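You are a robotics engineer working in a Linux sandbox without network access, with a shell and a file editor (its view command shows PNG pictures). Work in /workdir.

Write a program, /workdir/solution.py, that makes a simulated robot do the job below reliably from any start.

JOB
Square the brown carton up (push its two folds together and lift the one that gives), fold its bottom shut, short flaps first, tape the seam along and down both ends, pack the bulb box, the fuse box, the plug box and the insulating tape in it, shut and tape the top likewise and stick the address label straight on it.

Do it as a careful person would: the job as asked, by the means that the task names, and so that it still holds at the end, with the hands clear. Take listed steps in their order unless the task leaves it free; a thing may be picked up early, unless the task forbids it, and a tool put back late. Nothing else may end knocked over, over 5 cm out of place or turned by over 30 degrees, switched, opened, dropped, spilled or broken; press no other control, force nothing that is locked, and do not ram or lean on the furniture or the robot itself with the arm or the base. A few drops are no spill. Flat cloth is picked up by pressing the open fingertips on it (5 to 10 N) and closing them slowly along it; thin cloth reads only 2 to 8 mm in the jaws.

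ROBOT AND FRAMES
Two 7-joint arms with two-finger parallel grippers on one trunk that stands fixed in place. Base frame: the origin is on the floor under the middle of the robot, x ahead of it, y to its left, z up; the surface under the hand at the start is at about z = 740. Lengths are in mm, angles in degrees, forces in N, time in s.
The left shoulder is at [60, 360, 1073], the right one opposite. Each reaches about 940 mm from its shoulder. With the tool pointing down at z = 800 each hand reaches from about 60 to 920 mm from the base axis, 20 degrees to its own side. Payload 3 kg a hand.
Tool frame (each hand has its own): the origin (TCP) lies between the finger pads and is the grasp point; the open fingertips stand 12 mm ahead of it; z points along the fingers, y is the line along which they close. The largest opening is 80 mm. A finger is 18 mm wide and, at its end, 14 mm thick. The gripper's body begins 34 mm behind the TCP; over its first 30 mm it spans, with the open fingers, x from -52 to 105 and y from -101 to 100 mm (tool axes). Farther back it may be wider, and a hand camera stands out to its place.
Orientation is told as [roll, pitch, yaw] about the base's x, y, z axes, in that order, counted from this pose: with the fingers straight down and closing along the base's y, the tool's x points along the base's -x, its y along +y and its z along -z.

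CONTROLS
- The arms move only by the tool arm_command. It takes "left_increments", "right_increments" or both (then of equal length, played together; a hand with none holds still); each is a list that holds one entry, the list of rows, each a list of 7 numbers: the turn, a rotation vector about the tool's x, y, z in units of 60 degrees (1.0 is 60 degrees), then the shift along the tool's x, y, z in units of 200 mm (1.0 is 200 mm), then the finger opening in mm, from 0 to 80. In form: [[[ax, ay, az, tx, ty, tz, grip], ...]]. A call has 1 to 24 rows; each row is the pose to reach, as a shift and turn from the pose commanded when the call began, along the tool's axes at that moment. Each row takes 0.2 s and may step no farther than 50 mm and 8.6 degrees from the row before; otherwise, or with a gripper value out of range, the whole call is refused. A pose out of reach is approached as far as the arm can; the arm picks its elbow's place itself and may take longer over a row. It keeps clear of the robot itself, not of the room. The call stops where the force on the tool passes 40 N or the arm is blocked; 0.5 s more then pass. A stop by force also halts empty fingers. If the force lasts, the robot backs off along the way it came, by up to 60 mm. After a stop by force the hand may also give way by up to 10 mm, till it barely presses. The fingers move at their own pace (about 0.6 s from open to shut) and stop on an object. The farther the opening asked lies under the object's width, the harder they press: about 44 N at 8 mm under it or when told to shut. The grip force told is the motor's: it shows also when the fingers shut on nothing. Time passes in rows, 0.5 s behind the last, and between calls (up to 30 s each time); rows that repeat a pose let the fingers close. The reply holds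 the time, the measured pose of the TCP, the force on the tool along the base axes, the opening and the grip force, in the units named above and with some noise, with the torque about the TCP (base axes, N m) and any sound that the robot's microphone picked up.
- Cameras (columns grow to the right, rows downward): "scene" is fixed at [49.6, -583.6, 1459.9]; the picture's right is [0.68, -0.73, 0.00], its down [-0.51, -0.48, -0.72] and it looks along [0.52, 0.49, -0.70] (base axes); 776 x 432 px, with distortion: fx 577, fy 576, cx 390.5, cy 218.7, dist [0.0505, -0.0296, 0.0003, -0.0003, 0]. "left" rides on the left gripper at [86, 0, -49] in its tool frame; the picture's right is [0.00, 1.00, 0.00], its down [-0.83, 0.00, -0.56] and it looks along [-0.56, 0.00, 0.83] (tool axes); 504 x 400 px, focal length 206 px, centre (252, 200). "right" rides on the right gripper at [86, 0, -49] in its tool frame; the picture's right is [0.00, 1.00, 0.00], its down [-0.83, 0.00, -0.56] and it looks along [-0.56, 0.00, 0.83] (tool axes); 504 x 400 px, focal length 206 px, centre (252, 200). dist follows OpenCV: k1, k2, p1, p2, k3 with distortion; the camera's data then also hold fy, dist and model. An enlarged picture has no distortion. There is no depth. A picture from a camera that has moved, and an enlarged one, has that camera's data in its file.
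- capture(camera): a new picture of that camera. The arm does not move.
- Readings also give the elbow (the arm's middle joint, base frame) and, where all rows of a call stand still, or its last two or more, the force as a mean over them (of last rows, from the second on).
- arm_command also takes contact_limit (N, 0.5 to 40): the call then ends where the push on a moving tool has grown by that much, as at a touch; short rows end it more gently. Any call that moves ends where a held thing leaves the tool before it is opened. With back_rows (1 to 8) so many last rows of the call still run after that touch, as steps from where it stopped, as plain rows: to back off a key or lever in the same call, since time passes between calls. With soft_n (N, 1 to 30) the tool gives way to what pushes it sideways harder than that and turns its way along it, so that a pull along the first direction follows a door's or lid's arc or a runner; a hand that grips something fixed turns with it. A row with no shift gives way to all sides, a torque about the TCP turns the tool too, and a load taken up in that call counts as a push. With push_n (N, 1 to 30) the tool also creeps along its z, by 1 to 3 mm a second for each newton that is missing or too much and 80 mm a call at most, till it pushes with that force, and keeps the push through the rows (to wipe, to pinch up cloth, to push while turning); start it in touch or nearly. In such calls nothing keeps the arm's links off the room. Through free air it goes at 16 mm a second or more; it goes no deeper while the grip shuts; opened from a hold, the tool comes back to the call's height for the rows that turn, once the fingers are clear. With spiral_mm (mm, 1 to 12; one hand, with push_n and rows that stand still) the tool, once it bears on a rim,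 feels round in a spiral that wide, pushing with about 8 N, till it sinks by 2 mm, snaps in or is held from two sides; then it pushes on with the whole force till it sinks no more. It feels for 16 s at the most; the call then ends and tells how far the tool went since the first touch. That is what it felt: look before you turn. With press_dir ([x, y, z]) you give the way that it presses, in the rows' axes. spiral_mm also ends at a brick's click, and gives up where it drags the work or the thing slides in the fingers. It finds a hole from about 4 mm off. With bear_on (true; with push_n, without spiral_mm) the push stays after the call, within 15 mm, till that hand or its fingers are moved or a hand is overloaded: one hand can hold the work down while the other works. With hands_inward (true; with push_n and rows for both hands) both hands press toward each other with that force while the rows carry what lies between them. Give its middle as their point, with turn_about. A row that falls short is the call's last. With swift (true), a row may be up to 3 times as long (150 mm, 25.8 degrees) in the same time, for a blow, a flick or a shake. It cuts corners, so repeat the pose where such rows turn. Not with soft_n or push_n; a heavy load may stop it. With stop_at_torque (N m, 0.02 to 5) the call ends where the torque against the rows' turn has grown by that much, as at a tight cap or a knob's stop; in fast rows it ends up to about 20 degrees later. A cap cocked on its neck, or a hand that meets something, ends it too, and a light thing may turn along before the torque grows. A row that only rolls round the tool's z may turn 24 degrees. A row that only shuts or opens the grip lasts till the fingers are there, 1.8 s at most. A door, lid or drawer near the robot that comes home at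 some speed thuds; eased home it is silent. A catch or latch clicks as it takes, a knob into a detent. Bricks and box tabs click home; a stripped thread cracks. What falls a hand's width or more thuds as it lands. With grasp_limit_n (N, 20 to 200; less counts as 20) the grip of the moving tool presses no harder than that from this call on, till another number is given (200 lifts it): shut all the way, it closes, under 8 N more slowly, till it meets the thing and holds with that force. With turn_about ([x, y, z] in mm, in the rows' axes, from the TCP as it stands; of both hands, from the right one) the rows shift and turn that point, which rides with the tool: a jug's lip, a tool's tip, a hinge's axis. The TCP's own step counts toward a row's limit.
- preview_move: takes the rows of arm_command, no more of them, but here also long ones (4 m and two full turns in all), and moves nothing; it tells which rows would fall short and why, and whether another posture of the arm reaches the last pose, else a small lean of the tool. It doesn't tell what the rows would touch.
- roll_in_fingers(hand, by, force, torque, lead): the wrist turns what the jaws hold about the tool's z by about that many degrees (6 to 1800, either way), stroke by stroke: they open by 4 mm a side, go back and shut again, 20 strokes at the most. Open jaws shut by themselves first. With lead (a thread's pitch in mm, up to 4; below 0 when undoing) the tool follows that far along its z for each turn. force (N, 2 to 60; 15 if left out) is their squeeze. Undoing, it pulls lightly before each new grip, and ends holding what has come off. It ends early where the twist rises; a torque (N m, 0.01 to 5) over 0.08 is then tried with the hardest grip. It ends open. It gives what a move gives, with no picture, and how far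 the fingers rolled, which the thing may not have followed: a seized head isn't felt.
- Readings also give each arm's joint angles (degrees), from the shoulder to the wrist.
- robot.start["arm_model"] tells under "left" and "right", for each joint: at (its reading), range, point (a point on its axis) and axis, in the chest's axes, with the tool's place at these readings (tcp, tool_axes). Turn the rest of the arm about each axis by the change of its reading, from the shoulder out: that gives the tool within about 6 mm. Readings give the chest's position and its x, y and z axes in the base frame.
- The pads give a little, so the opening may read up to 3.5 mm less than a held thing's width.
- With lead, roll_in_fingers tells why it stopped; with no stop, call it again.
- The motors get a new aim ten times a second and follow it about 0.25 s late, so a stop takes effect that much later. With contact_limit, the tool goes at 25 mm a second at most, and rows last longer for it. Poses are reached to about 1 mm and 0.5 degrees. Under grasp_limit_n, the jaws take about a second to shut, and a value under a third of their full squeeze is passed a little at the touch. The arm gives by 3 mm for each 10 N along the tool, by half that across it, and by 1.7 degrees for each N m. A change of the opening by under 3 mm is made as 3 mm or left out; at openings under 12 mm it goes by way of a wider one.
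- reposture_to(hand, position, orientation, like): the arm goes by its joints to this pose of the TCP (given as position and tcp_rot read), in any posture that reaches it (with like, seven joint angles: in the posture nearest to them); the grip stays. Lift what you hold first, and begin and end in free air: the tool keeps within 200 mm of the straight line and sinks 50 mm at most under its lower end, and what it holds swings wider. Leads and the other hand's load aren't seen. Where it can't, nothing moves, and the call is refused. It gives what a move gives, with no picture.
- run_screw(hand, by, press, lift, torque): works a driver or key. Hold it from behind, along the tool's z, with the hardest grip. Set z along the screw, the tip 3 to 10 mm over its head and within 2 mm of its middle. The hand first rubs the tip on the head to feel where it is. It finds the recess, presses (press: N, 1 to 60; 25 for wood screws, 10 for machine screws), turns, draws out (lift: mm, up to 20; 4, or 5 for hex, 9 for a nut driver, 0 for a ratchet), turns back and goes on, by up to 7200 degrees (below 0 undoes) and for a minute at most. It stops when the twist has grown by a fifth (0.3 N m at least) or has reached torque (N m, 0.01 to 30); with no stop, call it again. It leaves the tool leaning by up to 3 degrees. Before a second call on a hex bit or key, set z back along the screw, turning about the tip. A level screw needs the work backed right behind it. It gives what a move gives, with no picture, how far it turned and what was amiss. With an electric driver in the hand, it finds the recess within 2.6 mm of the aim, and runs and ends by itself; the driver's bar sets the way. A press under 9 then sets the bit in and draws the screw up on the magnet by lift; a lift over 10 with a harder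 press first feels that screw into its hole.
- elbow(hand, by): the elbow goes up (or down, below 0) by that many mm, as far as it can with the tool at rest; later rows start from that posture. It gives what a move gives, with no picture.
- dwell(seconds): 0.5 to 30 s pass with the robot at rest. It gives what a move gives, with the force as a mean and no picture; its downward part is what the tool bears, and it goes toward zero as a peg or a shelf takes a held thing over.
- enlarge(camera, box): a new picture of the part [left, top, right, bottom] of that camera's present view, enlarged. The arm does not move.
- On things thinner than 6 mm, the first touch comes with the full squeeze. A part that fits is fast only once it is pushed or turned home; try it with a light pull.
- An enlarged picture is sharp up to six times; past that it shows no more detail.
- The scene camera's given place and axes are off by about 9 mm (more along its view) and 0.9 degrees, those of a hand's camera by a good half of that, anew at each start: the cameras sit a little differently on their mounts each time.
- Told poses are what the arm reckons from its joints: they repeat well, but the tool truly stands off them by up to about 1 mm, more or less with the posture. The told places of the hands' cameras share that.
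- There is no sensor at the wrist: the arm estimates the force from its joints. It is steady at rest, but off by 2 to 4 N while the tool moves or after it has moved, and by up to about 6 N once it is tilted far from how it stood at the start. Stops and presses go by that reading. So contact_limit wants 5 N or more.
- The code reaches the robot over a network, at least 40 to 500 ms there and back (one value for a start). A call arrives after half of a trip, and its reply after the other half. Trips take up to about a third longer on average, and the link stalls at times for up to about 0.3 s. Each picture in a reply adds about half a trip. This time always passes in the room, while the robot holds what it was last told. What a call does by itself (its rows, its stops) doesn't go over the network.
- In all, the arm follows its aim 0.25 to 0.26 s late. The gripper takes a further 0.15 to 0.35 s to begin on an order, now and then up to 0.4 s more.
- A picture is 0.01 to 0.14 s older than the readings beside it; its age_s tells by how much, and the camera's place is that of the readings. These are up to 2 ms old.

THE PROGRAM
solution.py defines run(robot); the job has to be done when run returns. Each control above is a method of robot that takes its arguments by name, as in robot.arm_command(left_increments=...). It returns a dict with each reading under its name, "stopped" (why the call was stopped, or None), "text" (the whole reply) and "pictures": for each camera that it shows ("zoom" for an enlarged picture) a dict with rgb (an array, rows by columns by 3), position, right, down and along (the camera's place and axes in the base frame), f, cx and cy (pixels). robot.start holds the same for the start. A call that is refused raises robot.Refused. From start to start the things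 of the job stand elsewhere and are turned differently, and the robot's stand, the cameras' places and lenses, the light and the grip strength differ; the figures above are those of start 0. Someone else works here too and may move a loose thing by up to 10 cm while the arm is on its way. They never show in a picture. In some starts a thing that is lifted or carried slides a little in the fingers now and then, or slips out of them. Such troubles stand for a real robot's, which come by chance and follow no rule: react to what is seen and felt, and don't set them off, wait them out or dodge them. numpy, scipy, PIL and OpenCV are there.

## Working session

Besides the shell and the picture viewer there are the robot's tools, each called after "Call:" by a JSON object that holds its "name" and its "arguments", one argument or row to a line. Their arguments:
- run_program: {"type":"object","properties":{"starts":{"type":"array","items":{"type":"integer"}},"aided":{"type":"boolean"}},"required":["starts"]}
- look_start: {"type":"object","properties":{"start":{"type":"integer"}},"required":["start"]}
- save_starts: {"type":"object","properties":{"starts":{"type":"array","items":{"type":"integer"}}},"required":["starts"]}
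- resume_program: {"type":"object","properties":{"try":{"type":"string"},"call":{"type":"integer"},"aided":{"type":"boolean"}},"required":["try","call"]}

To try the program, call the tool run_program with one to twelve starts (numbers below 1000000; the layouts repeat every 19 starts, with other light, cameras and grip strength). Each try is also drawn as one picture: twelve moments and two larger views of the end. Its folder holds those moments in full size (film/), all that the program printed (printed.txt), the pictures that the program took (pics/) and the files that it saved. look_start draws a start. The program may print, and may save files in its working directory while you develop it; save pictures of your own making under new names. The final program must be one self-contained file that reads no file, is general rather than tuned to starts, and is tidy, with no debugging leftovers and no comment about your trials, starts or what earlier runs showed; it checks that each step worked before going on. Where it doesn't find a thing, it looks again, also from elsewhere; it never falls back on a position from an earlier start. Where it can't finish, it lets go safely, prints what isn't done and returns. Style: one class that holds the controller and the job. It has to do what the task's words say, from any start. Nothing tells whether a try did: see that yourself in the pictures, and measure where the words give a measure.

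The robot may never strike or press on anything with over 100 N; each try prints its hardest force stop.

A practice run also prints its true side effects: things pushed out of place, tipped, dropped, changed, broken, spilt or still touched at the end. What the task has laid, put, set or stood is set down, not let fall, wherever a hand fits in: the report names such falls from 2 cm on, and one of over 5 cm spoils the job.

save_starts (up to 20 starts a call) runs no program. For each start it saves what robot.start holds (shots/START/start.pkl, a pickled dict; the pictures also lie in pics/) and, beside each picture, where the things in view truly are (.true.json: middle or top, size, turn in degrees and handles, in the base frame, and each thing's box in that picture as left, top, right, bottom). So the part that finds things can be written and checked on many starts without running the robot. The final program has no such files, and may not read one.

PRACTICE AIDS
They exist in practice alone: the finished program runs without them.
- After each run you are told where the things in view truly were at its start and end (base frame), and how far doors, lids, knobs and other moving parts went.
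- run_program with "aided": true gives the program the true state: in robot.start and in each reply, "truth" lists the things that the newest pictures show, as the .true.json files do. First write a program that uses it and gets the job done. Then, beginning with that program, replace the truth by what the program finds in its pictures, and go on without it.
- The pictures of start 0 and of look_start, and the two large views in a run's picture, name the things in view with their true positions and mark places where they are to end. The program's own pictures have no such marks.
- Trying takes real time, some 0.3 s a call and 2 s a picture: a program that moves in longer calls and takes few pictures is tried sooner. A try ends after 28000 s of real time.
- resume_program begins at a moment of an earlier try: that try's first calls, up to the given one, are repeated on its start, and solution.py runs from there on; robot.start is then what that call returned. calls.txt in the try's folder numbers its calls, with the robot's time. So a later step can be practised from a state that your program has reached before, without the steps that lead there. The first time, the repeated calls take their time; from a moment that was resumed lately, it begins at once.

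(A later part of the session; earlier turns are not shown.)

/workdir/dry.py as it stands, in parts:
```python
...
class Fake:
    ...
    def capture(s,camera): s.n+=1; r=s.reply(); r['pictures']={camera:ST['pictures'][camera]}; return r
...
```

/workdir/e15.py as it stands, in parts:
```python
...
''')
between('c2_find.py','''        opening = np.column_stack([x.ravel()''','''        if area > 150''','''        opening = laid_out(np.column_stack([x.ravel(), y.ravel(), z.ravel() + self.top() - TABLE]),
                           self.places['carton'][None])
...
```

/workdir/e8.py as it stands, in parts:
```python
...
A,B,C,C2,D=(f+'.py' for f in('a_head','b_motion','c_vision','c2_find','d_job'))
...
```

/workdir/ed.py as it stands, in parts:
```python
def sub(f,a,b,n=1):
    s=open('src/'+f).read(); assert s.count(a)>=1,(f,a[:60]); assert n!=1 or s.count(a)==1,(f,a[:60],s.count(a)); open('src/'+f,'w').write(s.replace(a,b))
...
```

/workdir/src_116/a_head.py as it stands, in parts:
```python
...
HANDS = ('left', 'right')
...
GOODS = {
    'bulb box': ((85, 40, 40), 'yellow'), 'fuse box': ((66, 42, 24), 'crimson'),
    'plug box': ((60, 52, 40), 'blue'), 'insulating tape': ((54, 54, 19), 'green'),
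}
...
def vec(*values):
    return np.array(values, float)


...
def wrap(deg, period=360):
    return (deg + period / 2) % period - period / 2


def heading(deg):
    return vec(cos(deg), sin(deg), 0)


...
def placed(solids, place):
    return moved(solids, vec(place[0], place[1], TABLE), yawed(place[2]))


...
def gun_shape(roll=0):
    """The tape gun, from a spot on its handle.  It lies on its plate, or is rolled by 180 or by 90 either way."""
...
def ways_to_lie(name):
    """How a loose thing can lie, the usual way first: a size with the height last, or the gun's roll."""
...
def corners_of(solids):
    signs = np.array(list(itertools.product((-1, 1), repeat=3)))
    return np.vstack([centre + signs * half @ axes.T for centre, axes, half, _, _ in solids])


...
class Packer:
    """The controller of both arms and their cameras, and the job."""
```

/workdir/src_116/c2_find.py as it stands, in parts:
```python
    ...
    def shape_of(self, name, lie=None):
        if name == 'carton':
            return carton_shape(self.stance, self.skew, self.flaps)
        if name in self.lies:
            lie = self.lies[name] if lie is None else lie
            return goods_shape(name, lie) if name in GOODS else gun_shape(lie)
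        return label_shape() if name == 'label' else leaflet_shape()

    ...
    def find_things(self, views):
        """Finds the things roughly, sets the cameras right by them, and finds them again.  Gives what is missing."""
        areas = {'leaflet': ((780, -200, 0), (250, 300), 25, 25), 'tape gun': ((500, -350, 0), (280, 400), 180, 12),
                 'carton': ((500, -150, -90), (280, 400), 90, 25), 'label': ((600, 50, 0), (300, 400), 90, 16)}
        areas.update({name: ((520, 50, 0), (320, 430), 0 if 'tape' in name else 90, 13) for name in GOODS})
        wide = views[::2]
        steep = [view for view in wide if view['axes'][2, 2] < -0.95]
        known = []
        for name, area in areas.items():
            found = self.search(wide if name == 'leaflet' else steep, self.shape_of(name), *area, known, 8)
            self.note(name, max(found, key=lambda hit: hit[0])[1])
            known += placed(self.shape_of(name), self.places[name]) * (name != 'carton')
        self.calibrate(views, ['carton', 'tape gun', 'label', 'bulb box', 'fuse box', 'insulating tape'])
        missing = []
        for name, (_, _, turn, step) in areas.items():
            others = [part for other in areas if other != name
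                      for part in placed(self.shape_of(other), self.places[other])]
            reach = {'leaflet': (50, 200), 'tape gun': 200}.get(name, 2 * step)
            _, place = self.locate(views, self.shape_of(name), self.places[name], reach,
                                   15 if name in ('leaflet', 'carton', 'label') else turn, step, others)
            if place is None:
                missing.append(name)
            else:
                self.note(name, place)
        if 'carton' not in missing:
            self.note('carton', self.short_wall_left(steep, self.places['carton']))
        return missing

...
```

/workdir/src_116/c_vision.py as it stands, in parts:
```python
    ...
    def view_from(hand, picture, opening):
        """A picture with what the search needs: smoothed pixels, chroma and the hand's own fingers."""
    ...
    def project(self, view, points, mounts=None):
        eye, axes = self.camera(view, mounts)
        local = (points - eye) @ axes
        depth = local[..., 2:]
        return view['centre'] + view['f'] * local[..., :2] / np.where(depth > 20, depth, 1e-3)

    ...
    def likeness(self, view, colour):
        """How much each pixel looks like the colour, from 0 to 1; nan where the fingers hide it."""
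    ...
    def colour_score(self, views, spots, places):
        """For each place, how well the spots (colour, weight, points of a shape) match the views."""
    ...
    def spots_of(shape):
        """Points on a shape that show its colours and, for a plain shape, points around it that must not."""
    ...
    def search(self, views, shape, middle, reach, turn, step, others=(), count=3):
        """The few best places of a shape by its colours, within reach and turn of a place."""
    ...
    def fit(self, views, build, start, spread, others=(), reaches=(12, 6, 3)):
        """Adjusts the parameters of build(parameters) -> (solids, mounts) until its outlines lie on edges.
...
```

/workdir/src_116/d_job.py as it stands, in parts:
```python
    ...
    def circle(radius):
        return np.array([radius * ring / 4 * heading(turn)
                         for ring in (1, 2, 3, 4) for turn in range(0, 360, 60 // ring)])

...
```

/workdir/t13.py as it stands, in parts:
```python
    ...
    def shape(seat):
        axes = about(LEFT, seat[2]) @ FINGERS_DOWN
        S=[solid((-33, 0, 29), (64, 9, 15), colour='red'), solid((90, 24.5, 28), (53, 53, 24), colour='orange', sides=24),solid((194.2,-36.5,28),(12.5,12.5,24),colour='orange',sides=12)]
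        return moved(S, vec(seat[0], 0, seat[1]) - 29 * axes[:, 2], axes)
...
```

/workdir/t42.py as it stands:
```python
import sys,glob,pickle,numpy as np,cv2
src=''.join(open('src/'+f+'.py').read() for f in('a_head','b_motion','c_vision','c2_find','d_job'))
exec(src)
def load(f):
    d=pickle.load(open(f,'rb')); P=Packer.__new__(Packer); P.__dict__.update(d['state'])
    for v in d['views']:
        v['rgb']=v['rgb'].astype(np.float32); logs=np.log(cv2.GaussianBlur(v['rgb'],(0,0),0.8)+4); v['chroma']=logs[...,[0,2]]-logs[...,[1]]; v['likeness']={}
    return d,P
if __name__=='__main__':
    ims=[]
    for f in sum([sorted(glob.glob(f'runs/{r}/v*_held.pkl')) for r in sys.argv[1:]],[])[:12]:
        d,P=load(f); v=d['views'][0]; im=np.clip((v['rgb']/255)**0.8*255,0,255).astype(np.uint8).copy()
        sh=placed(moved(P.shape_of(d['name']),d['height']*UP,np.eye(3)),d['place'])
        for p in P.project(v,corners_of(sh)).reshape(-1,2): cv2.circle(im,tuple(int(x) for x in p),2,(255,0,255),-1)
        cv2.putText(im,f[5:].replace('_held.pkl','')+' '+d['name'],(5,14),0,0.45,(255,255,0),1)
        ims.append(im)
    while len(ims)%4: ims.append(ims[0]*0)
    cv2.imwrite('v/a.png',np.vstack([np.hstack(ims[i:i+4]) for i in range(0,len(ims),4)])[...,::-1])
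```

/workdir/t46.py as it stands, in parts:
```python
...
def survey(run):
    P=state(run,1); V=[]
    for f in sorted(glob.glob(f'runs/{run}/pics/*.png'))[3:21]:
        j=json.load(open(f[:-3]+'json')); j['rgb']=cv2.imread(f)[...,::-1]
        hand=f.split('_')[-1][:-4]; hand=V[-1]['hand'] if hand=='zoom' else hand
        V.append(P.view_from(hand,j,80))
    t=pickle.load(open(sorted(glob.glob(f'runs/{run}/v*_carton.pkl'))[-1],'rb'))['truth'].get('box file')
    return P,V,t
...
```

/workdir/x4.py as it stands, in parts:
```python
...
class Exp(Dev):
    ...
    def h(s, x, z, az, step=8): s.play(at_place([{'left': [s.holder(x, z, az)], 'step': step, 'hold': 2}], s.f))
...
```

```bash
cd /workdir; grep '^# ' runs/117_start159/log.txt | cut -c1-170 | head -12; cat t44.py | head -30; cd runs/116_start157; awk '$2>520 && $2<830' calls.txt | awk '{printf "%s:%d:%s ", $1,$2,substr($4,1,3)}'; echo; ls pics | grep png | awk -F_ '$1>290 && $1<420' | tr '\n' ' '
```

```text
# PHASE 0 finding the things
# survey layout 7 desk 252.0 tape gun[140.8 -15 -82.7]
# PHASE 1 squaring the carton
# station [357 -421 10]
# FAIL RuntimeError('no posture of the arms fits') square_up:1359/work:1245/stage:470
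# LETGO None
# carton lying [400.3 -180.8 -78.4] moved [-0.2 0.2 0.1] err [0 0 0] skew 88.0 [0 0 -0 0] ly0.89 W2/178/2 F0/-/-/0 z742.0 tilt0
# PHASE 1 squaring the carton
# station [357 -421 10]
# FAIL RuntimeError('no posture of the arms fits') square_up:1359/work:1245/stage:470
# LETGO None
# carton lying [400.3 -180.8 -78.4] moved [-0.1 0.1 0 ] err [0 0 0] skew 88.0 [0 0 -0 -0] ly0.89 W2/178/2 F0/-/-/0 z742.0 tilt0
import sys,glob,time; A=sys.argv[1:]; sys.argv=sys.argv[:1]
from t42 import *
np.set_printoptions(linewidth=200,suppress=True,precision=1)
def state(run,phase,pk=None):
    n,st=pickle.load(open(f'runs/{run}/state{phase}.pkl','rb')); P=Packer.__new__(Packer); P.__dict__.update(st)
    if pk: P.__dict__.update(pickle.load(open(sorted(glob.glob(f'runs/{run}/v*_{pk}.pkl'))[-1],'rb'))['state'])
    P.now={h+'_joint angles':[-17,-42,-16,147,-11,75,-26] for h in HANDS}; P.now.update({h+'_gripper_width':80 for h in HANDS})
    return P
if __name__=='__main__':
    P=state('113_start142',13,'carton'); name='insulating tape'
    print(P.places,P.desk)
    for where in ((616.5,37.9,-3),(569,96,-3),(554,90,-3)):
        P.note(name,where); print('---',where)
        others=P.obstacles(name,'carton'); solids=others+placed(P.shape_of('carton'),P.places['carton'])
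        for turn,holds,poses,costs in P.grasps(name,P.places[name],solids):
            ok=np.flatnonzero(costs<NO_GO); b=costs.argmin()
            print(turn,'best',holds[b],'%.0f'%costs[b],'pitches',sorted(set(holds[ok,0].astype(int).tolist())),{h:[int(P.cost_of([{h:[P.over(poses[i]),poses[i]]}],P.small_things())) for i in ok[::2]] for h in HANDS})
        t=time.time(); w=P.next_transfer(name); print('next',w[0] and (w[0][:2],w[0][4]),w[1],time.time()-t)
248:522:rep 249:523:arm 250:523:enl 251:534:rep 252:536:rep 253:538:rep 254:539:rep 255:542:rep 256:543:arm 257:546:arm 258:551:arm 259:552:arm 260:554:arm 261:555:arm 262:561:arm 263:565:arm 264:567:rep 265:569:rep 266:571:rep 267:574:rep 268:576:rep 269:577:arm 270:577:enl 271:577:enl 272:578:enl 273:578:enl 274:581:rep 275:583:rep 276:584:rep 277:585:arm 278:586:cap 279:586:enl 280:588:rep 281:589:arm 282:589:cap 283:589:enl 284:592:rep 285:594:rep 286:595:arm 287:595:cap 288:595:enl 289:598:rep 290:600:rep 291:601:rep 292:602:arm 293:602:cap 294:603:enl 295:620:rep 296:622:rep 297:624:rep 298:626:rep 299:628:arm 300:630:arm 301:636:arm 302:639:arm 303:640:arm 304:646:arm 305:651:arm 306:653:rep 307:655:rep 308:657:rep 309:659:rep 310:661:rep 311:662:arm 312:662:enl 313:662:enl 314:663:enl 315:664:enl 316:666:rep 317:668:rep 318:669:rep 319:670:arm 320:670:cap 321:671:enl 322:673:rep 323:675:arm 324:675:cap 325:675:enl 326:678:rep 327:679:rep 328:681:rep 329:682:arm 330:682:cap 331:682:enl 332:685:rep 333:686:rep 334:688:rep 335:689:arm 336:689:cap 337:690:enl 338:692:rep 339:693:rep 340:696:rep 341:699:arm 342:703:arm 343:716:dwe 344:719:arm 345:721:rep 346:723:rep 347:724:rep 348:727:rep 349:728:rep 350:730:arm 351:730:enl 352:730:enl 353:732:cap 354:732:cap 355:736:rep 356:738:rep 357:740:rep 358:742:rep 359:744:arm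 360:744:enl 361:746:arm 362:748:arm 363:751:arm 364:753:arm 365:755:rep 366:756:rep 367:758:rep 368:759:arm 369:759:cap 370:766:arm 371:768:arm 372:771:arm 373:771:cap 374:775:rep 375:777:rep 376:779:arm 377:779:enl 378:781:arm 379:784:arm 380:787:arm 381:789:arm 382:790:dwe 383:795:arm 384:797:arm 385:799:rep 386:801:rep 387:803:rep 388:804:arm 389:804:cap 390:804:enl 391:807:rep 392:809:rep 393:811:arm 394:811:enl 395:811:enl 396:816:rep 397:818:rep 398:820:rep 399:822:rep 400:824:rep 401:826:arm 402:826:enl 403:828:arm 
309_zoom.png 310_zoom.png 311_zoom.png 312_zoom.png 317_left.png 318_zoom.png 321_left.png 322_zoom.png 326_left.png 328_zoom.png 333_left.png 334_zoom.png 354_zoom.png 355_zoom.png 356_zoom.png 357_zoom.png 362_left.png 363_zoom.png 366_left.png 367_zoom.png 372_left.png 373_zoom.png 378_left.png 379_zoom.png 394_zoom.png 395_zoom.png 396_left.png 397_right.png 404_zoom.png 413_right.png 417_right.png 
```

```bash
cd /workdir; paste <(awk '{print $1,$2,$4}' runs/116_start157/calls.txt) <(awk '{print $2,$4}' runs/117_start157/calls.txt) | awk '$3!=$5{print; n++} n>3{exit}'; grep '^# ' runs/117_start157/log.txt | grep -E "PHASE|station|carton " | sed -n 1,36p | cut -c1-130; cat t46.py; cat t42.py | head -20
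```

```text
177 384.6 arm_command	375.6 reposture_to
178 384.8 enlarge	377.3 reposture_to
180 388.4 reposture_to	379.3 arm_command
181 390.2 reposture_to	379.4 enlarge
# PHASE 0 finding the things
# PHASE 1 squaring the carton
# station [488.3 -242.5 20.1]
# carton lying [516.2 -322.2 -70.3] moved [3.9 -14 -0.4] err [-1.8 0.3 -0.3] skew 3.4 [-3 0 -1 1] ly0.84 W87/93/87 F-/-0/0/0 z742.
# PHASE 2 standing it up
# station [453 -177.7 10 ]
# carton inverted [452.1 -175 -79.8] moved [-0.9 2.6 0.2] err [-1.4 0.5 0.2] skew 2.6 [0 -0 -0 -0] in0.82 W87/93/87 F0/-0/0/0 z866
# PHASE 3 folding the short bottom flaps
# carton inverted [452.1 -173 -79.5] moved [-0 2 0.3] err [-1.4 1 0.5] skew 0.9 [-0 88 -0 88] in0.80 in0.70 W90/90/90 F0/91/0/89 z
# PHASE 4 folding the long bottom flaps
# station [465 -201.7 40 ]
# carton inverted [464.7 -201.9 -140 ] moved [-0.3 -0.2 -0 ] err [-1.3 0.6 -0 ] skew 1.3 [0 91 -1 86] in0.90 in0.30 W89/91/89 F0/9
# carton inverted [464.7 -202 -140 ] moved [-0 -0.1 0.1] err [-1.3 0.5 0 ] skew 2.1 [50 91 52 86] in0.87 in0.53 W88/92/88 F51/91/5
# PHASE 5 taping the bottom
# carton inverted [464.2 -200.7 -139.4] moved [-0.5 1.3 0.6] err [-1.3 0.3 -0.4] skew 2.3 [90 90 90 90] in0.80 W88/92/88 F90/91/90
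# PHASE 6 putting the tape gun back
# PHASE 7 tipping it on end
# station [543 -225.7 0 ]
# carton on end [541.9 -224.2 179.7] moved [-1.1 1.5 -0.3] err [0.9 2.8 -89.3] skew -1.4 [4 3 -0 0] on0.58 on0.68 in0.41 W88/92/- 
# PHASE 8 tipping it upright
# station [583 -201.7 0 ]
# carton upright [587.6 -200.5 0.2] moved [4.6 1.2 0.2] err [-1.9 1 0.2] skew -2.1 [0 3 1 1] up0.83 on0.49 W88/92/- F1/1/1/0 z792.
# PHASE 9 spreading the flaps
# carton upright [588.5 -199.5 0.2] moved [1 1 0.1] err [-1.5 0.5 0.2] skew -2.2 [-50 3 -49 0] up0.82 up0.53 W88/92/- F-51/1/-52/0
# PHASE 10 packing the bulb box
# PHASE 11 packing the fuse box
# carton upright [588.6 -199.8 0.2] moved [0 -0.3 0 ] err [-1.4 0.2 0.2] skew -2.2 [-50 2 -49 0] up0.81 W88/92/- F-51/1/-52/0 z792
# PHASE 11 packing the fuse box
# PHASE 12 packing the plug box
# PHASE 13 packing the insulating tape
# PHASE 14 raising the flaps
from t44 import *
import json
def survey(run):
    P=state(run,1); V=[]
    for f in sorted(glob.glob(f'runs/{run}/pics/*.png'))[3:21]:
        j=json.load(open(f[:-3]+'json')); j['rgb']=cv2.imread(f)[...,::-1]
        hand=f.split('_')[-1][:-4]; hand=V[-1]['hand'] if hand=='zoom' else hand
        V.append(P.view_from(hand,j,80))
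    t=pickle.load(open(sorted(glob.glob(f'runs/{run}/v*_carton.pkl'))[-1],'rb'))['truth'].get('box file')
    return P,V,t
if __name__=='__main__':
    P,V,t=survey(A[0]); print(t); ims=[]
    sh=[solid((*t['centre'][:2],890),(120,30,150),yawed(2))]
    for v in V[::2]:
        im=((v['rgb']/255)**0.7*255).astype(np.uint8).copy()
        for p in P.project(v,corners_of(sh)): cv2.circle(im,tuple(int(np.clip(x,-1e4,1e4)) for x in p),3,(255,0,255),-1)
        like=np.nan_to_num(P.likeness(v,'slate')); im2=np.dstack([like*255]*3).astype(np.uint8)
        m=P.silhouette(v,corners_of(sh)); 
        if m.sum()>500: print(np.percentile(v['chroma'][m],(25,50,75),axis=0).T.round(2).tolist(),m.sum())
        ims.append(cv2.resize(np.vstack([im,im2]),None,fx=.7,fy=.7))
    ims.append(ims[0]*0)
    cv2.imwrite('v/a.png',np.vstack([np.hstack(ims[:5]),np.hstack(ims[5:10])])[...,::-1])
import sys,glob,pickle,numpy as np,cv2
src=''.join(open('src/'+f+'.py').read() for f in('a_head','b_motion','c_vision','c2_find','d_job'))
exec(src)
def load(f):
    d=pickle.load(open(f,'rb')); P=Packer.__new__(Packer); P.__dict__.update(d['state'])
    for v in d['views']:
        v['rgb']=v['rgb'].astype(np.float32); logs=np.log(cv2.GaussianBlur(v['rgb'],(0,0),0.8)+4); v['chroma']=logs[...,[0,2]]-logs[...,[1]]; v['likeness']={}
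    return d,P
if __name__=='__main__':
    ims=[]
    for f in sum([sorted(glob.glob(f'runs/{r}/v*_held.pkl')) for r in sys.argv[1:]],[])[:12]:
        d,P=load(f); v=d['views'][0]; im=np.clip((v['rgb']/255)**0.8*255,0,255).astype(np.uint8).copy()
        sh=placed(moved(P.shape_of(d['name']),d['height']*UP,np.eye(3)),d['place'])
        for p in P.project(v,corners_of(sh)).reshape(-1,2): cv2.circle(im,tuple(int(x) for x in p),2,(255,0,255),-1)
        cv2.putText(im,f[5:].replace('_held.pkl','')+' '+d['name'],(5,14),0,0.45,(255,255,0),1)
        ims.append(im)
    while len(ims)%4: ims.append(ims[0]*0)
    cv2.imwrite('v/a.png',np.vstack([np.hstack(ims[i:i+4]) for i in range(0,len(ims),4)])[...,::-1])
```

```bash
cd /workdir; python3 show.py 'pics/0[0-3]*.png' 5 0.6 1 0:10 117_start159; sed -n 1,41p src/a_head.py; grep -n "def gun_shape" -B2 -A22 src/a_head.py; grep -n "^GUN" -A6 src/a_head.py | head -40
```

```text
"""Erects a flat carton, packs it, tapes it and labels it, with two arms.

Lengths are in mm, angles in degrees.  A pose is (position, axes, finger opening).  A place is
(x, y, yaw) on the table.  A solid is (centre, axes, half sizes, colour, number of sides).
"""
import functools
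import itertools
import re

import cv2
import numpy as np
from scipy.spatial.transform import Rotation

TABLE = 740.0
AHEAD, LEFT, UP = np.eye(3)
ORIGIN = np.zeros(3)
FINGERS_DOWN = np.diag([-1.0, 1.0, -1.0])
HANDS = ('left', 'right')
SIDE = {'left': 1, 'right': -1}

# The hand camera in the tool frame: its place, and its right, down and along as columns.
CAMERA_AT = np.array([86.0, 0.0, -49.0])
CAMERA_AXES = np.array([[0.0, -0.8269, -0.5623], [1.0, 0.0, 0.0], [0.0, -0.5623, 0.8269]])

# Mean and spread of log(red / green) and log(blue / green).
COLOURS = {
    'kraft': (0.21, -0.40, 0.11, 0.14), 'wood': (0.60, -0.60, 0.14, 0.35),
    'white': (0.01, -0.07, 0.08, 0.08), 'slate': (-0.12, 0.10, 0.14, 0.16),
    'yellow': (0.15, -1.05, 0.12, 0.35), 'red': (0.88, -0.15, 0.35, 0.13),
    'blue': (-0.45, 0.40, 0.22, 0.18), 'green': (-0.58, -0.54, 0.32, 0.28),
    'orange': (0.43, -0.85, 0.10, 0.25), 'crimson': (0.97, -0.21, 0.33, 0.16),
}

# The carton: inner half sizes, card thickness, half heights of the walls, lengths of the flaps.
HALF_LENGTH, HALF_WIDTH, CARD = 110.0, 75.0, 3.5
LONG_WALL, SHORT_WALL, LONG_FLAP, SHORT_FLAP = 50.5, 46.5, 75.0, 77.0
MIDDLE_LEVEL = {'lying': TABLE + HALF_WIDTH + CARD, 'inverted': TABLE + LONG_WALL + LONG_FLAP,
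                'on end': TABLE + HALF_LENGTH + CARD, 'upright': TABLE + LONG_WALL + CARD / 2}
OPEN, SPREAD, SPRUNG, SHUT = (0, 0, 0, 0), (-52, 0, -52, 0), (51, 90, 51, 90), (90, 90, 90, 90)

# Size and colour of what is packed.
164-
165-
166:def gun_shape(roll=0):
167-    """The tape gun, from a spot on its handle.  It lies on its plate, or is rolled by 180 or by 90 either way."""
168-    nose = solid((175, -22 * cos(roll), 29), (34, 24, 29))
169-    if roll == 0:
170-        return [solid((-33, 0, 29), (64, 9, 15), colour='red'),
171-                solid((90, 24.5, 27.5), (53, 53, 25), colour='orange', sides=24),
172-                solid((90, 24.5, 52.8), (38, 38, 0.2), colour='red', sides=24), nose]
173-    if roll == 180:
174-        return [solid((-42, 0, 21), (55, 9, 15), colour='red'),
175-                solid((90, -24.5, 26), (53, 53, 25), colour='orange', sides=24),
176-                solid((80, -10, 54), (67, 33, 1)), nose]
177-    slope = about(LEFT, -7.3 if roll > 0 else -20)
178-    return moved([solid((64, 0, 11), (64, 15, 9), colour='red'),
179-                  solid((187, 0, 11 + 24.5 * sin(roll)), (53, 53, 25), about(AHEAD, 90), 'orange', 24),
180-                  solid((272, 0, 11 - 22 * sin(roll)), (34, 29, 24))], -97 * AHEAD, slope)
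181-
182-
183-def held_gun_shape(seat):
184-    """The tape gun in the tool frame."""
185-    axes = about(LEFT, seat[2]) @ FINGERS_DOWN
186-    return moved(gun_shape(), vec(seat[0], 0, seat[1]) - 29 * axes[:, 2], axes)
187-
188-
54:GUN_SEAT = np.array([22.8, -7.0, 17.3])
55-ROLLER, ROLLER_RADIUS, HANDLE = np.array([-194.2, -36.5, 0.0]), 12.0, 22.0
56-ROLLER_OUT = HALF_LENGTH + CARD + ROLLER_RADIUS
57:GUN_SPHERES = np.array([(-91, 27, 0, 56), (-160, -15, 0, 28), (-188, -32, 0, 20), (45, 0, 0, 18), (88, 0, 0, 18)])
58-
59-# A comfortable posture, the spread of the postures that are tried, and where an idle hand waits.
60-EASY_POSTURE = np.array([0.0, -10, 0, 125, 0, 65, -20])
61-POSTURE_SPREAD = np.array([45.0, 30, 45, 15, 85, 30, 70])
62-PARKED = {hand: (np.array([330.0, 560 * SIDE[hand], 1130]), FINGERS_DOWN, 80) for hand in HANDS}
63-ARM, UPPER_ARM, FOREARM, WRIST, WRIST_AND_HAND = np.s_[:11, :6, 6:13, 10:11, 11:]
```

```bash
cd /workdir; cat > t50.py <<'EOF'
from t46 import *
P,V,t=survey(A[0]); ims=[]
print({k:v for k,v in P.places.items()})
T=json.load(open('truth19.json'))[str(int(A[0].split('start')[1])%19)]['red tape gun']
c=vec(*T['centre'])-55*heading(T['yaw'])-18*heading(T['yaw']+90); true=vec(c[0],c[1],T['yaw']); print('true',true)
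sh=gun_shape()
for v in V[:4]:
    im=((v['rgb']/255)**0.7*255).astype(np.uint8).copy()
    for pl,col in((true,(0,255,0)),(P.places['tape gun'],(255,0,255))):
        for p in P.project(v,corners_of(placed(sh,pl))): cv2.circle(im,tuple(int(np.clip(x,-1e4,1e4)) for x in p),2,col,-1)
    l=np.dstack([np.nan_to_num(P.likeness(v,c)) for c in('red','orange','wood')])*255
    ims.append(np.vstack([im,l.astype(np.uint8)]))
cv2.imwrite('v/a.png',np.hstack(ims)[...,::-1])
others=[p for n in P.places if n!='tape gun' for p in placed(P.shape_of(n),P.places[n])]
for pl in (true,P.places['tape gun']):
    place,seen,good=P.fit(V,lambda p:(placed(sh,p),None),pl,(12,12,15),others)
    print(place,seen,good,good.sum()/(seen.sum()+5),'%.2f'%P.colour_score(V,P.spots_of(sh),[place])[0],[round(P.colour_score(V,[s],[place])[0],2) for s in P.spots_of(sh)])
print(P.search(V,sh,P.places['tape gun'],200,180,12,others,5))
EOF
python3 t50.py 117_start159
```

```text
{'leaflet': array([ 662.4, -181. ,   -4.2]), 'tape gun': array([ 545.7, -477.9,  116.3]), 'carton': array([ 400.6, -181.1,  -78.5]), 'label': array([573. , 201.5,   7.3]), 'bulb box': array([327.1,  93.1,  59.5]), 'fuse box': array([330.4, 235.4,  39.1]), 'plug box': array([451.5, 226.9,   6.5]), 'insulating tape': array([423.9, 132.9,   4.8])}
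true [ 404.9 -462.9   19. ]
[ 406.9 -460.2   19. ] [271 366  29   0] [177.2 261.3  29.    0. ] 0.6967317891296042 0.64 [np.float64(0.32), np.float64(0.44), np.float64(-0.12)]
[ 545.6 -477.9  116.1] [304 360  31   0] [ 43.3 260.3  31.    0. ] 0.47787631883926607 0.50 [np.float64(0.3), np.float64(0.25), np.float64(-0.04)]
[(np.float64(0.5679862461253689), array([ 397.7, -377.9,  -33. ])), (np.float64(0.644616229678228), array([ 405.7, -461.9,   18.4])), (np.float64(0.567256849351361), array([ 393.7, -393.9,  -23. ])), (np.float64(0.5690777122662803), array([ 393.7, -417.9,   -8.1])), (np.float64(0.5560849533115221), array([ 409.7, -353.9,  -49.5]))]
```

View /workdir/v/a.png

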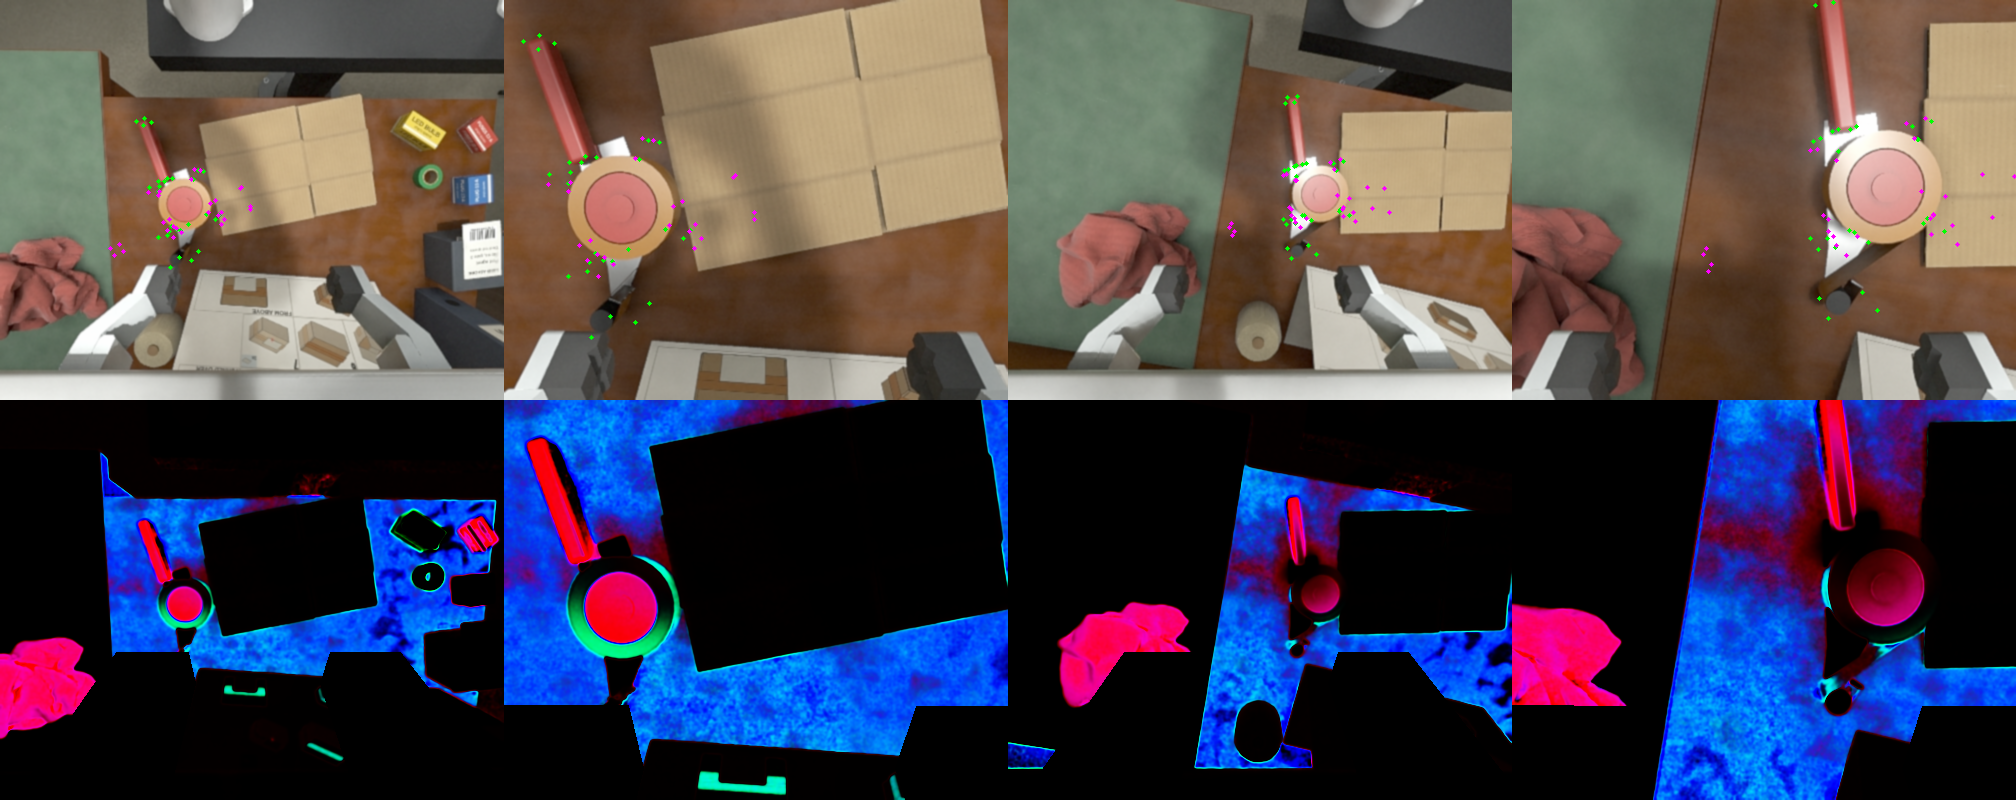

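```bash
cd /workdir; cat > t51.py <<'EOF'
"""survey regression: python3 t51.py MODE part nparts [runs]"""
import os; os.environ['OMP_NUM_THREADS']=os.environ['OPENBLAS_NUM_THREADS']='1'
from t44 import *
import json,re
cv2.setNumThreads(1)
X=json.load(open('truth19.json'))
def truth(s):
    T=X[str(s%19)]; t=T['brown carton']; c=vec(*t['centre'])+75*heading(t['yaw']); o={'carton':vec(c[0],c[1],t['yaw'])}
    for n in GOODS: o[n]=vec(*T[n]['centre'][:2],T[n]['yaw'])
    t=T['red tape gun']; c=vec(*t['centre'])-55*heading(t['yaw'])-18*heading(t['yaw']+90); o['tape gun']=vec(c[0],c[1],t['yaw'])
    t=T['address label']; o['label']=vec(*t['centre'][:2],t['yaw']+90)
    return o
def surveys():
    seen={}
    for d in sorted(glob.glob('runs/*_start*')):
        r=d.split('/')[1]
        if not r[:3].isdigit() or int(r[:3])<78: continue
        fs=sorted(glob.glob(d+'/pics/*.png'))
        if len(fs)>22 and fs[3].endswith('right.png') and fs[4].endswith('zoom.png') and int(fs[3].split('/')[-1][:3])<12 and 'right' in fs[11] and 'left' in fs[13]: seen[int(re.findall(r'start(\d+)',r)[0])]=r
    return seen
def fresh(run):
    P=Packer.__new__(Packer); P.mounts={h:np.zeros(6) for h in HANDS}; P.things={}; P.places={}; P.lies={n:ways_to_lie(n)[0] for n in(*GOODS,'tape gun')}; P.stance,P.skew,P.flaps='lying',88.,np.zeros(4); V=[]
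    for f in sorted(glob.glob(f'runs/{run}/pics/*.png'))[3:21]:
        j=json.load(open(f[:-3]+'json')); j['rgb']=cv2.imread(f)[...,::-1]
        hand=f.split('_')[-1][:-4]; hand=V[-1]['hand'] if hand=='zoom' else hand
        V.append(P.view_from(hand,j,80))
    return P,V
def err(n,p,T):
    e=p-T[n]; e[2]=wrap(e[2],360 if n in('tape gun','carton') else 180)*(n!='insulating tape'); return e
if __name__=='__main__':
    S=surveys(); items=sorted(S.items())[int(A[1])::int(A[2])]
    if A[3:]: items=[(s,S[s]) for s in map(int,A[3:])]
    for s,run in items:
        P,V=fresh(run); T=truth(s); t=time.time()
        if A[0]=='gun':
            steep=[v for v in V[::2] if v['axes'][2,2]<-0.95]
            f=P.search(steep,gun_shape(),(500,-350,0),(280,400),180,12,[],8)
            print(s,len(S),'true %.2f'%P.colour_score(steep,P.spots_of(gun_shape()),[T['tape gun']])[0],*['%.2f%s'%(q,err('tape gun',p,T).round()) for q,p in sorted(f,key=lambda h:-h[0])[:3]],flush=True)
        else:
            qs=[]; loc=P.locate
            def locate(*a):
                r=loc(*a); qs.append('%.2f'%r[0]); return r
            P.locate=locate
            m=P.find_things(V)
            print(s,m,*qs,*[f'{n}{err(n,P.places[n],T).round()}' for n in T if np.abs(err(n,P.places[n],T)).max()>5],'%.0fs'%(time.time()-t),flush=True)
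EOF
(python3 t51.py gun 0 2 > /tmp/g0.txt & python3 t51.py gun 1 2 > /tmp/g1.txt; wait); cat /tmp/g0.txt /tmp/g1.txt | sed 's/\. / /g; s/  */ /g; s/\.\]/]/g' | sort -k4 -n | head -16; cat /tmp/g?.txt | wc -l; grep -E "^159" /tmp/g?.txt
```

```text
131 83 true 0.33 0.64[-2 12 2] 0.47[170 24 134] 0.47[174 36 143]
128 83 true 0.38 0.58[ 6 -12 2] 0.46[ 154 104 -156] 0.46[ 138 116 -144]
159 83 true 0.40 0.43[ 311 -207 162] 0.42[ 311 -203 169] 0.42[ 331 -235 140]
75 83 true 0.42 0.48[-0 8 6] 0.42[ 324 -180 -170] 0.42[ 336 -176 177]
154 83 true 0.43 0.49[-2 7 4] 0.42[ 118 147 -147] 0.42[ 138 135 -164]
121 83 true 0.46 0.51[3 9 4] 0.43[167 109 170] 0.43[ 127 153 -153]
64 83 true 0.46 0.51[ 3 5 -4] 0.43[ 311 -203 169] 0.42[ 323 -215 155]
108 83 true 0.47 0.74[ 8 11 4] 0.62[ 64 151 -105] 0.62[ 80 155 -115]
160 83 true 0.48 0.80[13 -4 2] 0.74[149 -24 98] 0.74[145 -28 93]
150 83 true 0.49 0.59[2 4 3] 0.44[174 20 136] 0.43[170 8 129]
151 83 true 0.50 0.58[ 4 4 -4] 0.44[ 148 120 -150] 0.43[ 304 -176 170]
86 83 true 0.50 0.82[-4 10 -0] 0.72[144 -22 106] 0.69[168 10 131]
90 83 true 0.51 0.51[ 2 0 -0] 0.43[ 318 -224 156] 0.43[ 314 -212 164]
92 83 true 0.52 0.76[ 0 10 -0] 0.60[176 22 138] 0.59[176 70 168]
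157 83 true 0.53 0.76[-9 6 1] 0.69[131 -50 109] 0.68[147 -46 119]
58 83 true 0.53 0.62[ 0 -10 2] 0.55[180 10 143] 0.53[180 22 149]
83
/tmp/g0.txt:159 83 true 0.40 0.43[ 311. -207.  162.] 0.42[ 311. -203.  169.] 0.42[ 331. -235.  140.]
```

```bash
cd /workdir; sed -i "s/steep=\[v for v in V\[::2\] if v\['axes'\]\[2,2\]<-0.95\]/steep=V[::2]/" t51.py; time (python3 t51.py gun 0 2 > /tmp/g0.txt & python3 t51.py gun 1 2 > /tmp/g1.txt; wait); cat /tmp/g0.txt /tmp/g1.txt | sed 's/\. / /g; s/  */ /g; s/\.\]/]/g' | sort -k5 -n | head -10; echo; cat /tmp/g0.txt /tmp/g1.txt | python3 -c "
import sys,re
for l in sys.stdin:
    v=[float(x) for x in re.findall(r'-?\d+\.?\d*',l)]
    if max(map(abs,v[4:7]))>16 or v[3]-v[7]<0.05 and max(map(abs,v[8:11]))>40: print(l.strip())
"
```

```text
159 83 true 0.45 0.45[-1 1 -1] 0.44[-13 77 -47] 0.43[-17 61 -39]
58 83 true 0.51 0.51[ 0 -2 2] 0.50[ -4 18 -10] 0.48[ -8 30 -20]
154 83 true 0.49 0.53[-2 3 2] 0.47[-14 55 -26] 0.46[ 130 135 -155]
75 83 true 0.49 0.53[4 4 1] 0.45[ 124 132 -135] 0.44[ 144 120 -150]
64 83 true 0.54 0.55[-5 5 -4] 0.48[ -5 93 -60] 0.48[ -9 81 -52]
126 83 true 0.53 0.56[7 1 2] 0.54[-17 69 -43] 0.54[-13 89 -57]
128 83 true 0.42 0.56[ 2 -8 -0] 0.52[ -2 52 -37] 0.52[ 6 76 -55]
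129 83 true 0.53 0.57[ 6 -1 4] 0.52[ -2 27 -14] 0.52[182 15 135]
156 83 true 0.51 0.57[ 7 -4 4] 0.47[ 39 -48 38] 0.47[ 127 116 -131]
90 83 true 0.56 0.57[2 0 2] 0.52[ -2 64 -38] 0.50[ -6 44 -25]

126 83 true 0.53 0.56[7. 1. 2.] 0.54[-17.  69. -43.] 0.54[-13.  89. -57.]
128 83 true 0.42 0.56[ 2. -8. -0.] 0.52[ -2.  52. -37.] 0.52[  6.  76. -55.]
159 83 true 0.45 0.45[-1.  1. -1.] 0.44[-13.  77. -47.] 0.43[-17.  61. -39.]
90 83 true 0.56 0.57[2. 0. 2.] 0.52[ -2.  64. -38.] 0.50[ -6.  44. -25.]
real	2m30.781s
user	4m2.990s
sys	0m1.998s
```

```bash
cd /workdir; cat > /tmp/e.py <<'EOF'
from ed import *
sub('c2_find.py', '''            found = self.search(wide if name == 'leaflet' else steep, self.shape_of(name), *area, known, 8)
''', '''            shown = wide if name in ('leaflet', 'tape gun') else steep
            found = self.search(shown, self.shape_of(name), *area, known, 8)
''')
EOF
python3 /tmp/e.py; nohup python3 t51.py all 0 1 > /tmp/a0.txt 2>&1 &
cd /workdir; cat > solution.py <<'EOF'
def run(robot):
    r = robot.start
    print(r['text'][:1500] if 'text' in r else '')
    for c in ('scene', 'left', 'right'):
        q = robot.capture(camera=c)
EOF
```

```text
(no output)
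```

Call:
{"name": "resume_program", "arguments": {
  "try": "116_start157",
  "call": 261
}}

```text
start 157: the program ran to its end; ended at 557 s after 3 calls; force stops 1, the hardest at 47 N; side effects: parcel is still touched; parcel back is still touched; parcel back bottom is still touched; parcel front bottom is still touched; picture: runs/118_start157/film.png
truly, at the start (base frame, mm): brown carton middle [464.0, -172.0, 742.0], turned -70.0 degrees; bulb box middle [429.0, 34.0, 760.0], turned -114.0 degrees; brown carton inside top [422.0, -187.0, 818.0], turned -70.0 degrees; fuse box middle [455.0, 156.0, 752.0], turned -109.0 degrees; plug box middle [531.0, 182.0, 760.0], turned 94.0 degrees; insulating tape middle [567.0, 45.0, 749.0], turned -177.0 degrees; address label middle [676.0, 57.0, 815.0], turned -92.0 degrees; label feeder middle [702.0, 56.0, 777.0], turned -92.0 degrees; brown carton back wall middle [515.0, -313.0, 751.0], turned to 178.0 degrees (shut 90.0, open 0.0); brown carton back bottom flap middle [432.0, -343.0, 751.0], turned to 0.0 degrees (shut 90.0, open 0.0); box file middle [913.0, 115.0, 890.0], turned -88.0 degrees; brown carton left wall middle [452.0, -139.0, 748.0], turned to 2.0 degrees (shut 90.0, open 0.0); brown carton front bottom flap middle [380.0, -203.0, 742.0], turned to 0.0 degrees (shut 90.0, open 0.0); brown carton left bottom flap middle [372.0, -168.0, 748.0], turned to 0.0 degrees (shut 90.0, open 0.0); brown carton right wall middle [527.0, -346.0, 744.0], turned to 2.0 degrees (shut 90.0, open 0.0); brown carton right bottom flap middle [448.0, -375.0, 744.0], turned to -0.0 degrees (shut 90.0, open 0.0)
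truly, at the end (base frame, mm): brown carton middle [546.0, -149.0, 866.0], turned -179.0 degrees; bulb box middle [429.0, 34.0, 760.0], turned -114.0 degrees; fuse box middle [455.0, 156.0, 752.0], turned -109.0 degrees; plug box middle [531.0, 182.0, 760.0], turned 94.0 degrees; insulating tape middle [567.0, 45.0, 749.0], turned -177.0 degrees; address label middle [676.0, 57.0, 815.0], turned -92.0 degrees; brown carton back bottom flap middle [542.0, -265.0, 917.0], turned to 90.3 degrees (shut 90.0, open 0.0); brown carton back wall middle [542.0, -303.0, 866.0], turned to 92.6 degrees (shut 90.0, open 0.0); brown carton front bottom flap middle [547.0, -188.0, 917.0], turned to 90.3 degrees (shut 90.0, open 0.0); brown carton right bottom flap middle [470.0, -229.0, 913.0], turned to 90.0 degrees (shut 90.0, open 0.0); brown carton right wall middle [432.0, -229.0, 866.0], turned to 87.4 degrees (shut 90.0, open 0.0); brown carton back top flap middle [542.0, -302.0, 778.0], turned to 2.0 degrees (shut 90.0, open 0.0); brown carton front top flap middle [546.0, -149.0, 778.0], turned to -0.2 degrees (shut 90.0, open 0.0); brown carton right top flap middle [433.0, -228.0, 782.0], turned to 1.1 degrees (shut 90.0, open 0.0); red tape gun middle [574.0, -509.0, 769.0], turned -2.0 degrees; label feeder middle [702.0, 56.0, 777.0], turned -92.0 degrees
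truly, parts that move: brown carton back wall turns from 90 (shut) to 0 (open) degrees: 178 at the start, 46 to 178 on the way, 92.6 at the end; brown carton back bottom flap turns from 90 (shut) to 0 (open) degrees: 0 at the start, 0 to 90.3 on the way, 90.3 at the end; brown carton left wall turns from 90 (shut) to 0 (open) degrees: 2 at the start, 2 to 134 on the way, 87.4 at the end; brown carton front bottom flap turns from 90 (shut) to 0 (open) degrees: 0 at the start, 0 to 90.3 on the way, 90.3 at the end; brown carton left bottom flap turns from 90 (shut) to 0 (open) degrees: 0 at the start, 0 to 148 on the way, 90 at the end; brown carton right wall turns from 90 (shut) to 0 (open) degrees: 2 at the start, 2 to 134 on the way, 87.4 at the end; brown carton right bottom flap turns from 90 (shut) to 0 (open) degrees: -0 at the start, -0 to 146.4 on the way, 90 at the end; brown carton left top flap turns from 90 (shut) to 0 (open) degrees: 0 at the start, 0 to 0 on the way, 0 at the end
time: 555.5
left_position: [487.2, -161.1, 901.3]
left_tcp_rot: [-55.7, -34.8, 1.6]
left_force: [-0.9, 2.1, 5.2]
left_mean force: [-0.97, 2.09, 5.16]
left_torque: [0.16, 0.22, 0.19]
left_gripper_width: 80.0
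left_grip_force: 0.3
left_joint angles: [91.1, 35.5, -43.3, 117.3, 143.4, 39.1, -84.2]
left_elbow: [112.1, 126.9, 1294.9]
right_position: [487.2, -292.8, 901.8]
right_tcp_rot: [55.5, -35.0, -0.8]
right_force: [-2.6, -2.8, 6.7]
right_mean force: [-2.67, -2.84, 6.72]
right_torque: [-0.32, 0.13, -0.06]
right_gripper_width: 80.0
right_grip_force: 0.1
right_joint angles: [-14.1, 4.0, 5.1, 151.7, 89.5, 59.2, -102.6]
right_elbow: [161.8, -378.0, 1382.9]
left joints allow a turn about the tool's z of: [170.0, -270.0]
right joints allow a turn about the tool's z of: [220.0, -100.0]
chest position: [-0.3, 0.2, 1072.9]
chest axes: [[1.0, 0.0, 0.0002], [0.0, 1.0, -0.0001], [-0.0002, 0.0001, 1.0]]
stops so far: 1, the hardest at 47 N
```

```bash
cd /workdir; ls runs/118_start157/pics runs/118_start157/film; python3 - <<'EOF'
import cv2,glob,numpy as np
fs=sorted(glob.glob('runs/118_start157/pics/*.png'))[-3:]
ims=[cv2.imread(f) for f in fs]+[cv2.imread('runs/116_start157/film/08_595s.png')]
ims=[cv2.resize(i,None,fx=400/i.shape[0],fy=400/i.shape[0]) for i in ims]
a=np.hstack(ims[:2]); b=np.hstack(ims[3:]+ims[2:3]); w=max(a.shape[1],b.shape[1])
cv2.imwrite('v/a.png',((np.vstack([np.pad(x,((0,0),(0,w-x.shape[1]),(0,0))) for x in(a,b)])/255)**.7*255).astype(np.uint8))
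EOF
sed -n 250,265p runs/116_start157/calls.txt; grep -n "PHASE 7" -A16 runs/117_start157/log.txt | grep arm_com | cut -c1-330
```

```text
runs/118_start157/film:
00_0s.png
01_25s.png
02_42s.png
03_76s.png
04_107s.png
05_147s.png
06_191s.png
07_237s.png
08_324s.png
09_404s.png
10_477s.png
11_557s.png

runs/118_start157/pics:
301_scene.json
301_scene.png
302_left.json
302_left.png
303_right.json
303_right.png
250 523.9 s enlarge
251 534.8 s reposture_to
252 536.5 s reposture_to
253 538.2 s reposture_to
254 539.9 s reposture_to
255 542.1 s reposture_to
256 543.8 s arm_command
257 546.2 s arm_command
258 551.7 s arm_command
259 552.6 s arm_command
260 554.0 s arm_command
261 555.5 s arm_command
262 561.1 s arm_command
263 565.6 s arm_command
264 567.5 s reposture_to
265 569.4 s reposture_to
293-265 arm_com t544   |l [434 -116 922] [-55 55 41] F[0 0 -2] T[-0.27 0.15 0.22] w80.0 g0 q[77 20 -32 133 136 53 1] |r [543 -244 922] [55 55 40] F[-1 -2 0] T[-0.23 0.25 -0.05] w80.0 g0 q[-2 44 7 84 22 118 -7]
294-266 arm_com t546   |l [447 -131 921] [-54 55 41] F[-8 8 -2] T[0.06 0.37 -0.19] w80.0 g1 q[76 22 -31 129 134 52 3] |r [531 -230 923] [54 55 40] F[6 -11 -1] T[-0.22 0.13 0.26] w80.0 g0 q[-1 42 7 88 22 115 -6]
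295-267 arm_com t552   |l [485 -161 906] [-54 -31 2] F[-1 8 -1] T[0.29 0.06 0.4] w80.0 g0 q[91 34 -43 117 140 36 -79] |r [487 -291 907] [54 -31 2] F[0 -9 0] T[-0.35 -0.1 -0.03] w80.0 g0 q[-14 3 6 151 84 58 -96]
296-268 arm_com t553   |l [487 -161 895] [-54 -35 0] F[0 6 -1] T[0.34 0.19 0.23] w80.0 g0 q[91 36 -43 117 143 39 -84] |r [486 -290 896] [54 -35 0] F[-1 -8 1] T[-0.25 -0.03 -0.1] w80.0 g0 q[-14 4 6 152 90 58 -103]
297-269 arm_com t555   |l [487 -161 886] [-54 -35 0] F[0 6 0] T[0.39 0.22 0.34] w80.0 g1 q[91 38 -43 117 144 40 -84] |r [486 -290 887] [54 -35 0] F[-2 -9 0] T[-0.36 0.04 -0.2] w80.0 g0 q[-14 6 6 151 91 58 -105]
298-270 arm_com t556   |l [486 -145 886] [-55 -35 0] F[1 -2 -1] T[-0.01 -0.01 -0.03] w80.0 g0 q[90 36 -43 120 143 42 -86] |r [486 -307 886] [55 -35 0] F[0 0 0] T[-0.14 0.09 0.0] w80.0 g0 q[-15 7 4 150 88 60 -105]
299-271 arm_com t558   |l [530 -94 1040] [-54 -5 0] F[-1 -2 -1] T[0.1 0.08 0.16] w80.0 g0 q[83 16 -48 119 89 46 -28] |r [529 -358 1040] [55 -5 0] F[0 0 -2] T[-0.09 0.03 -0.06] w80.0 g0 q[-19 -2 1 133 54 78 -47]
```

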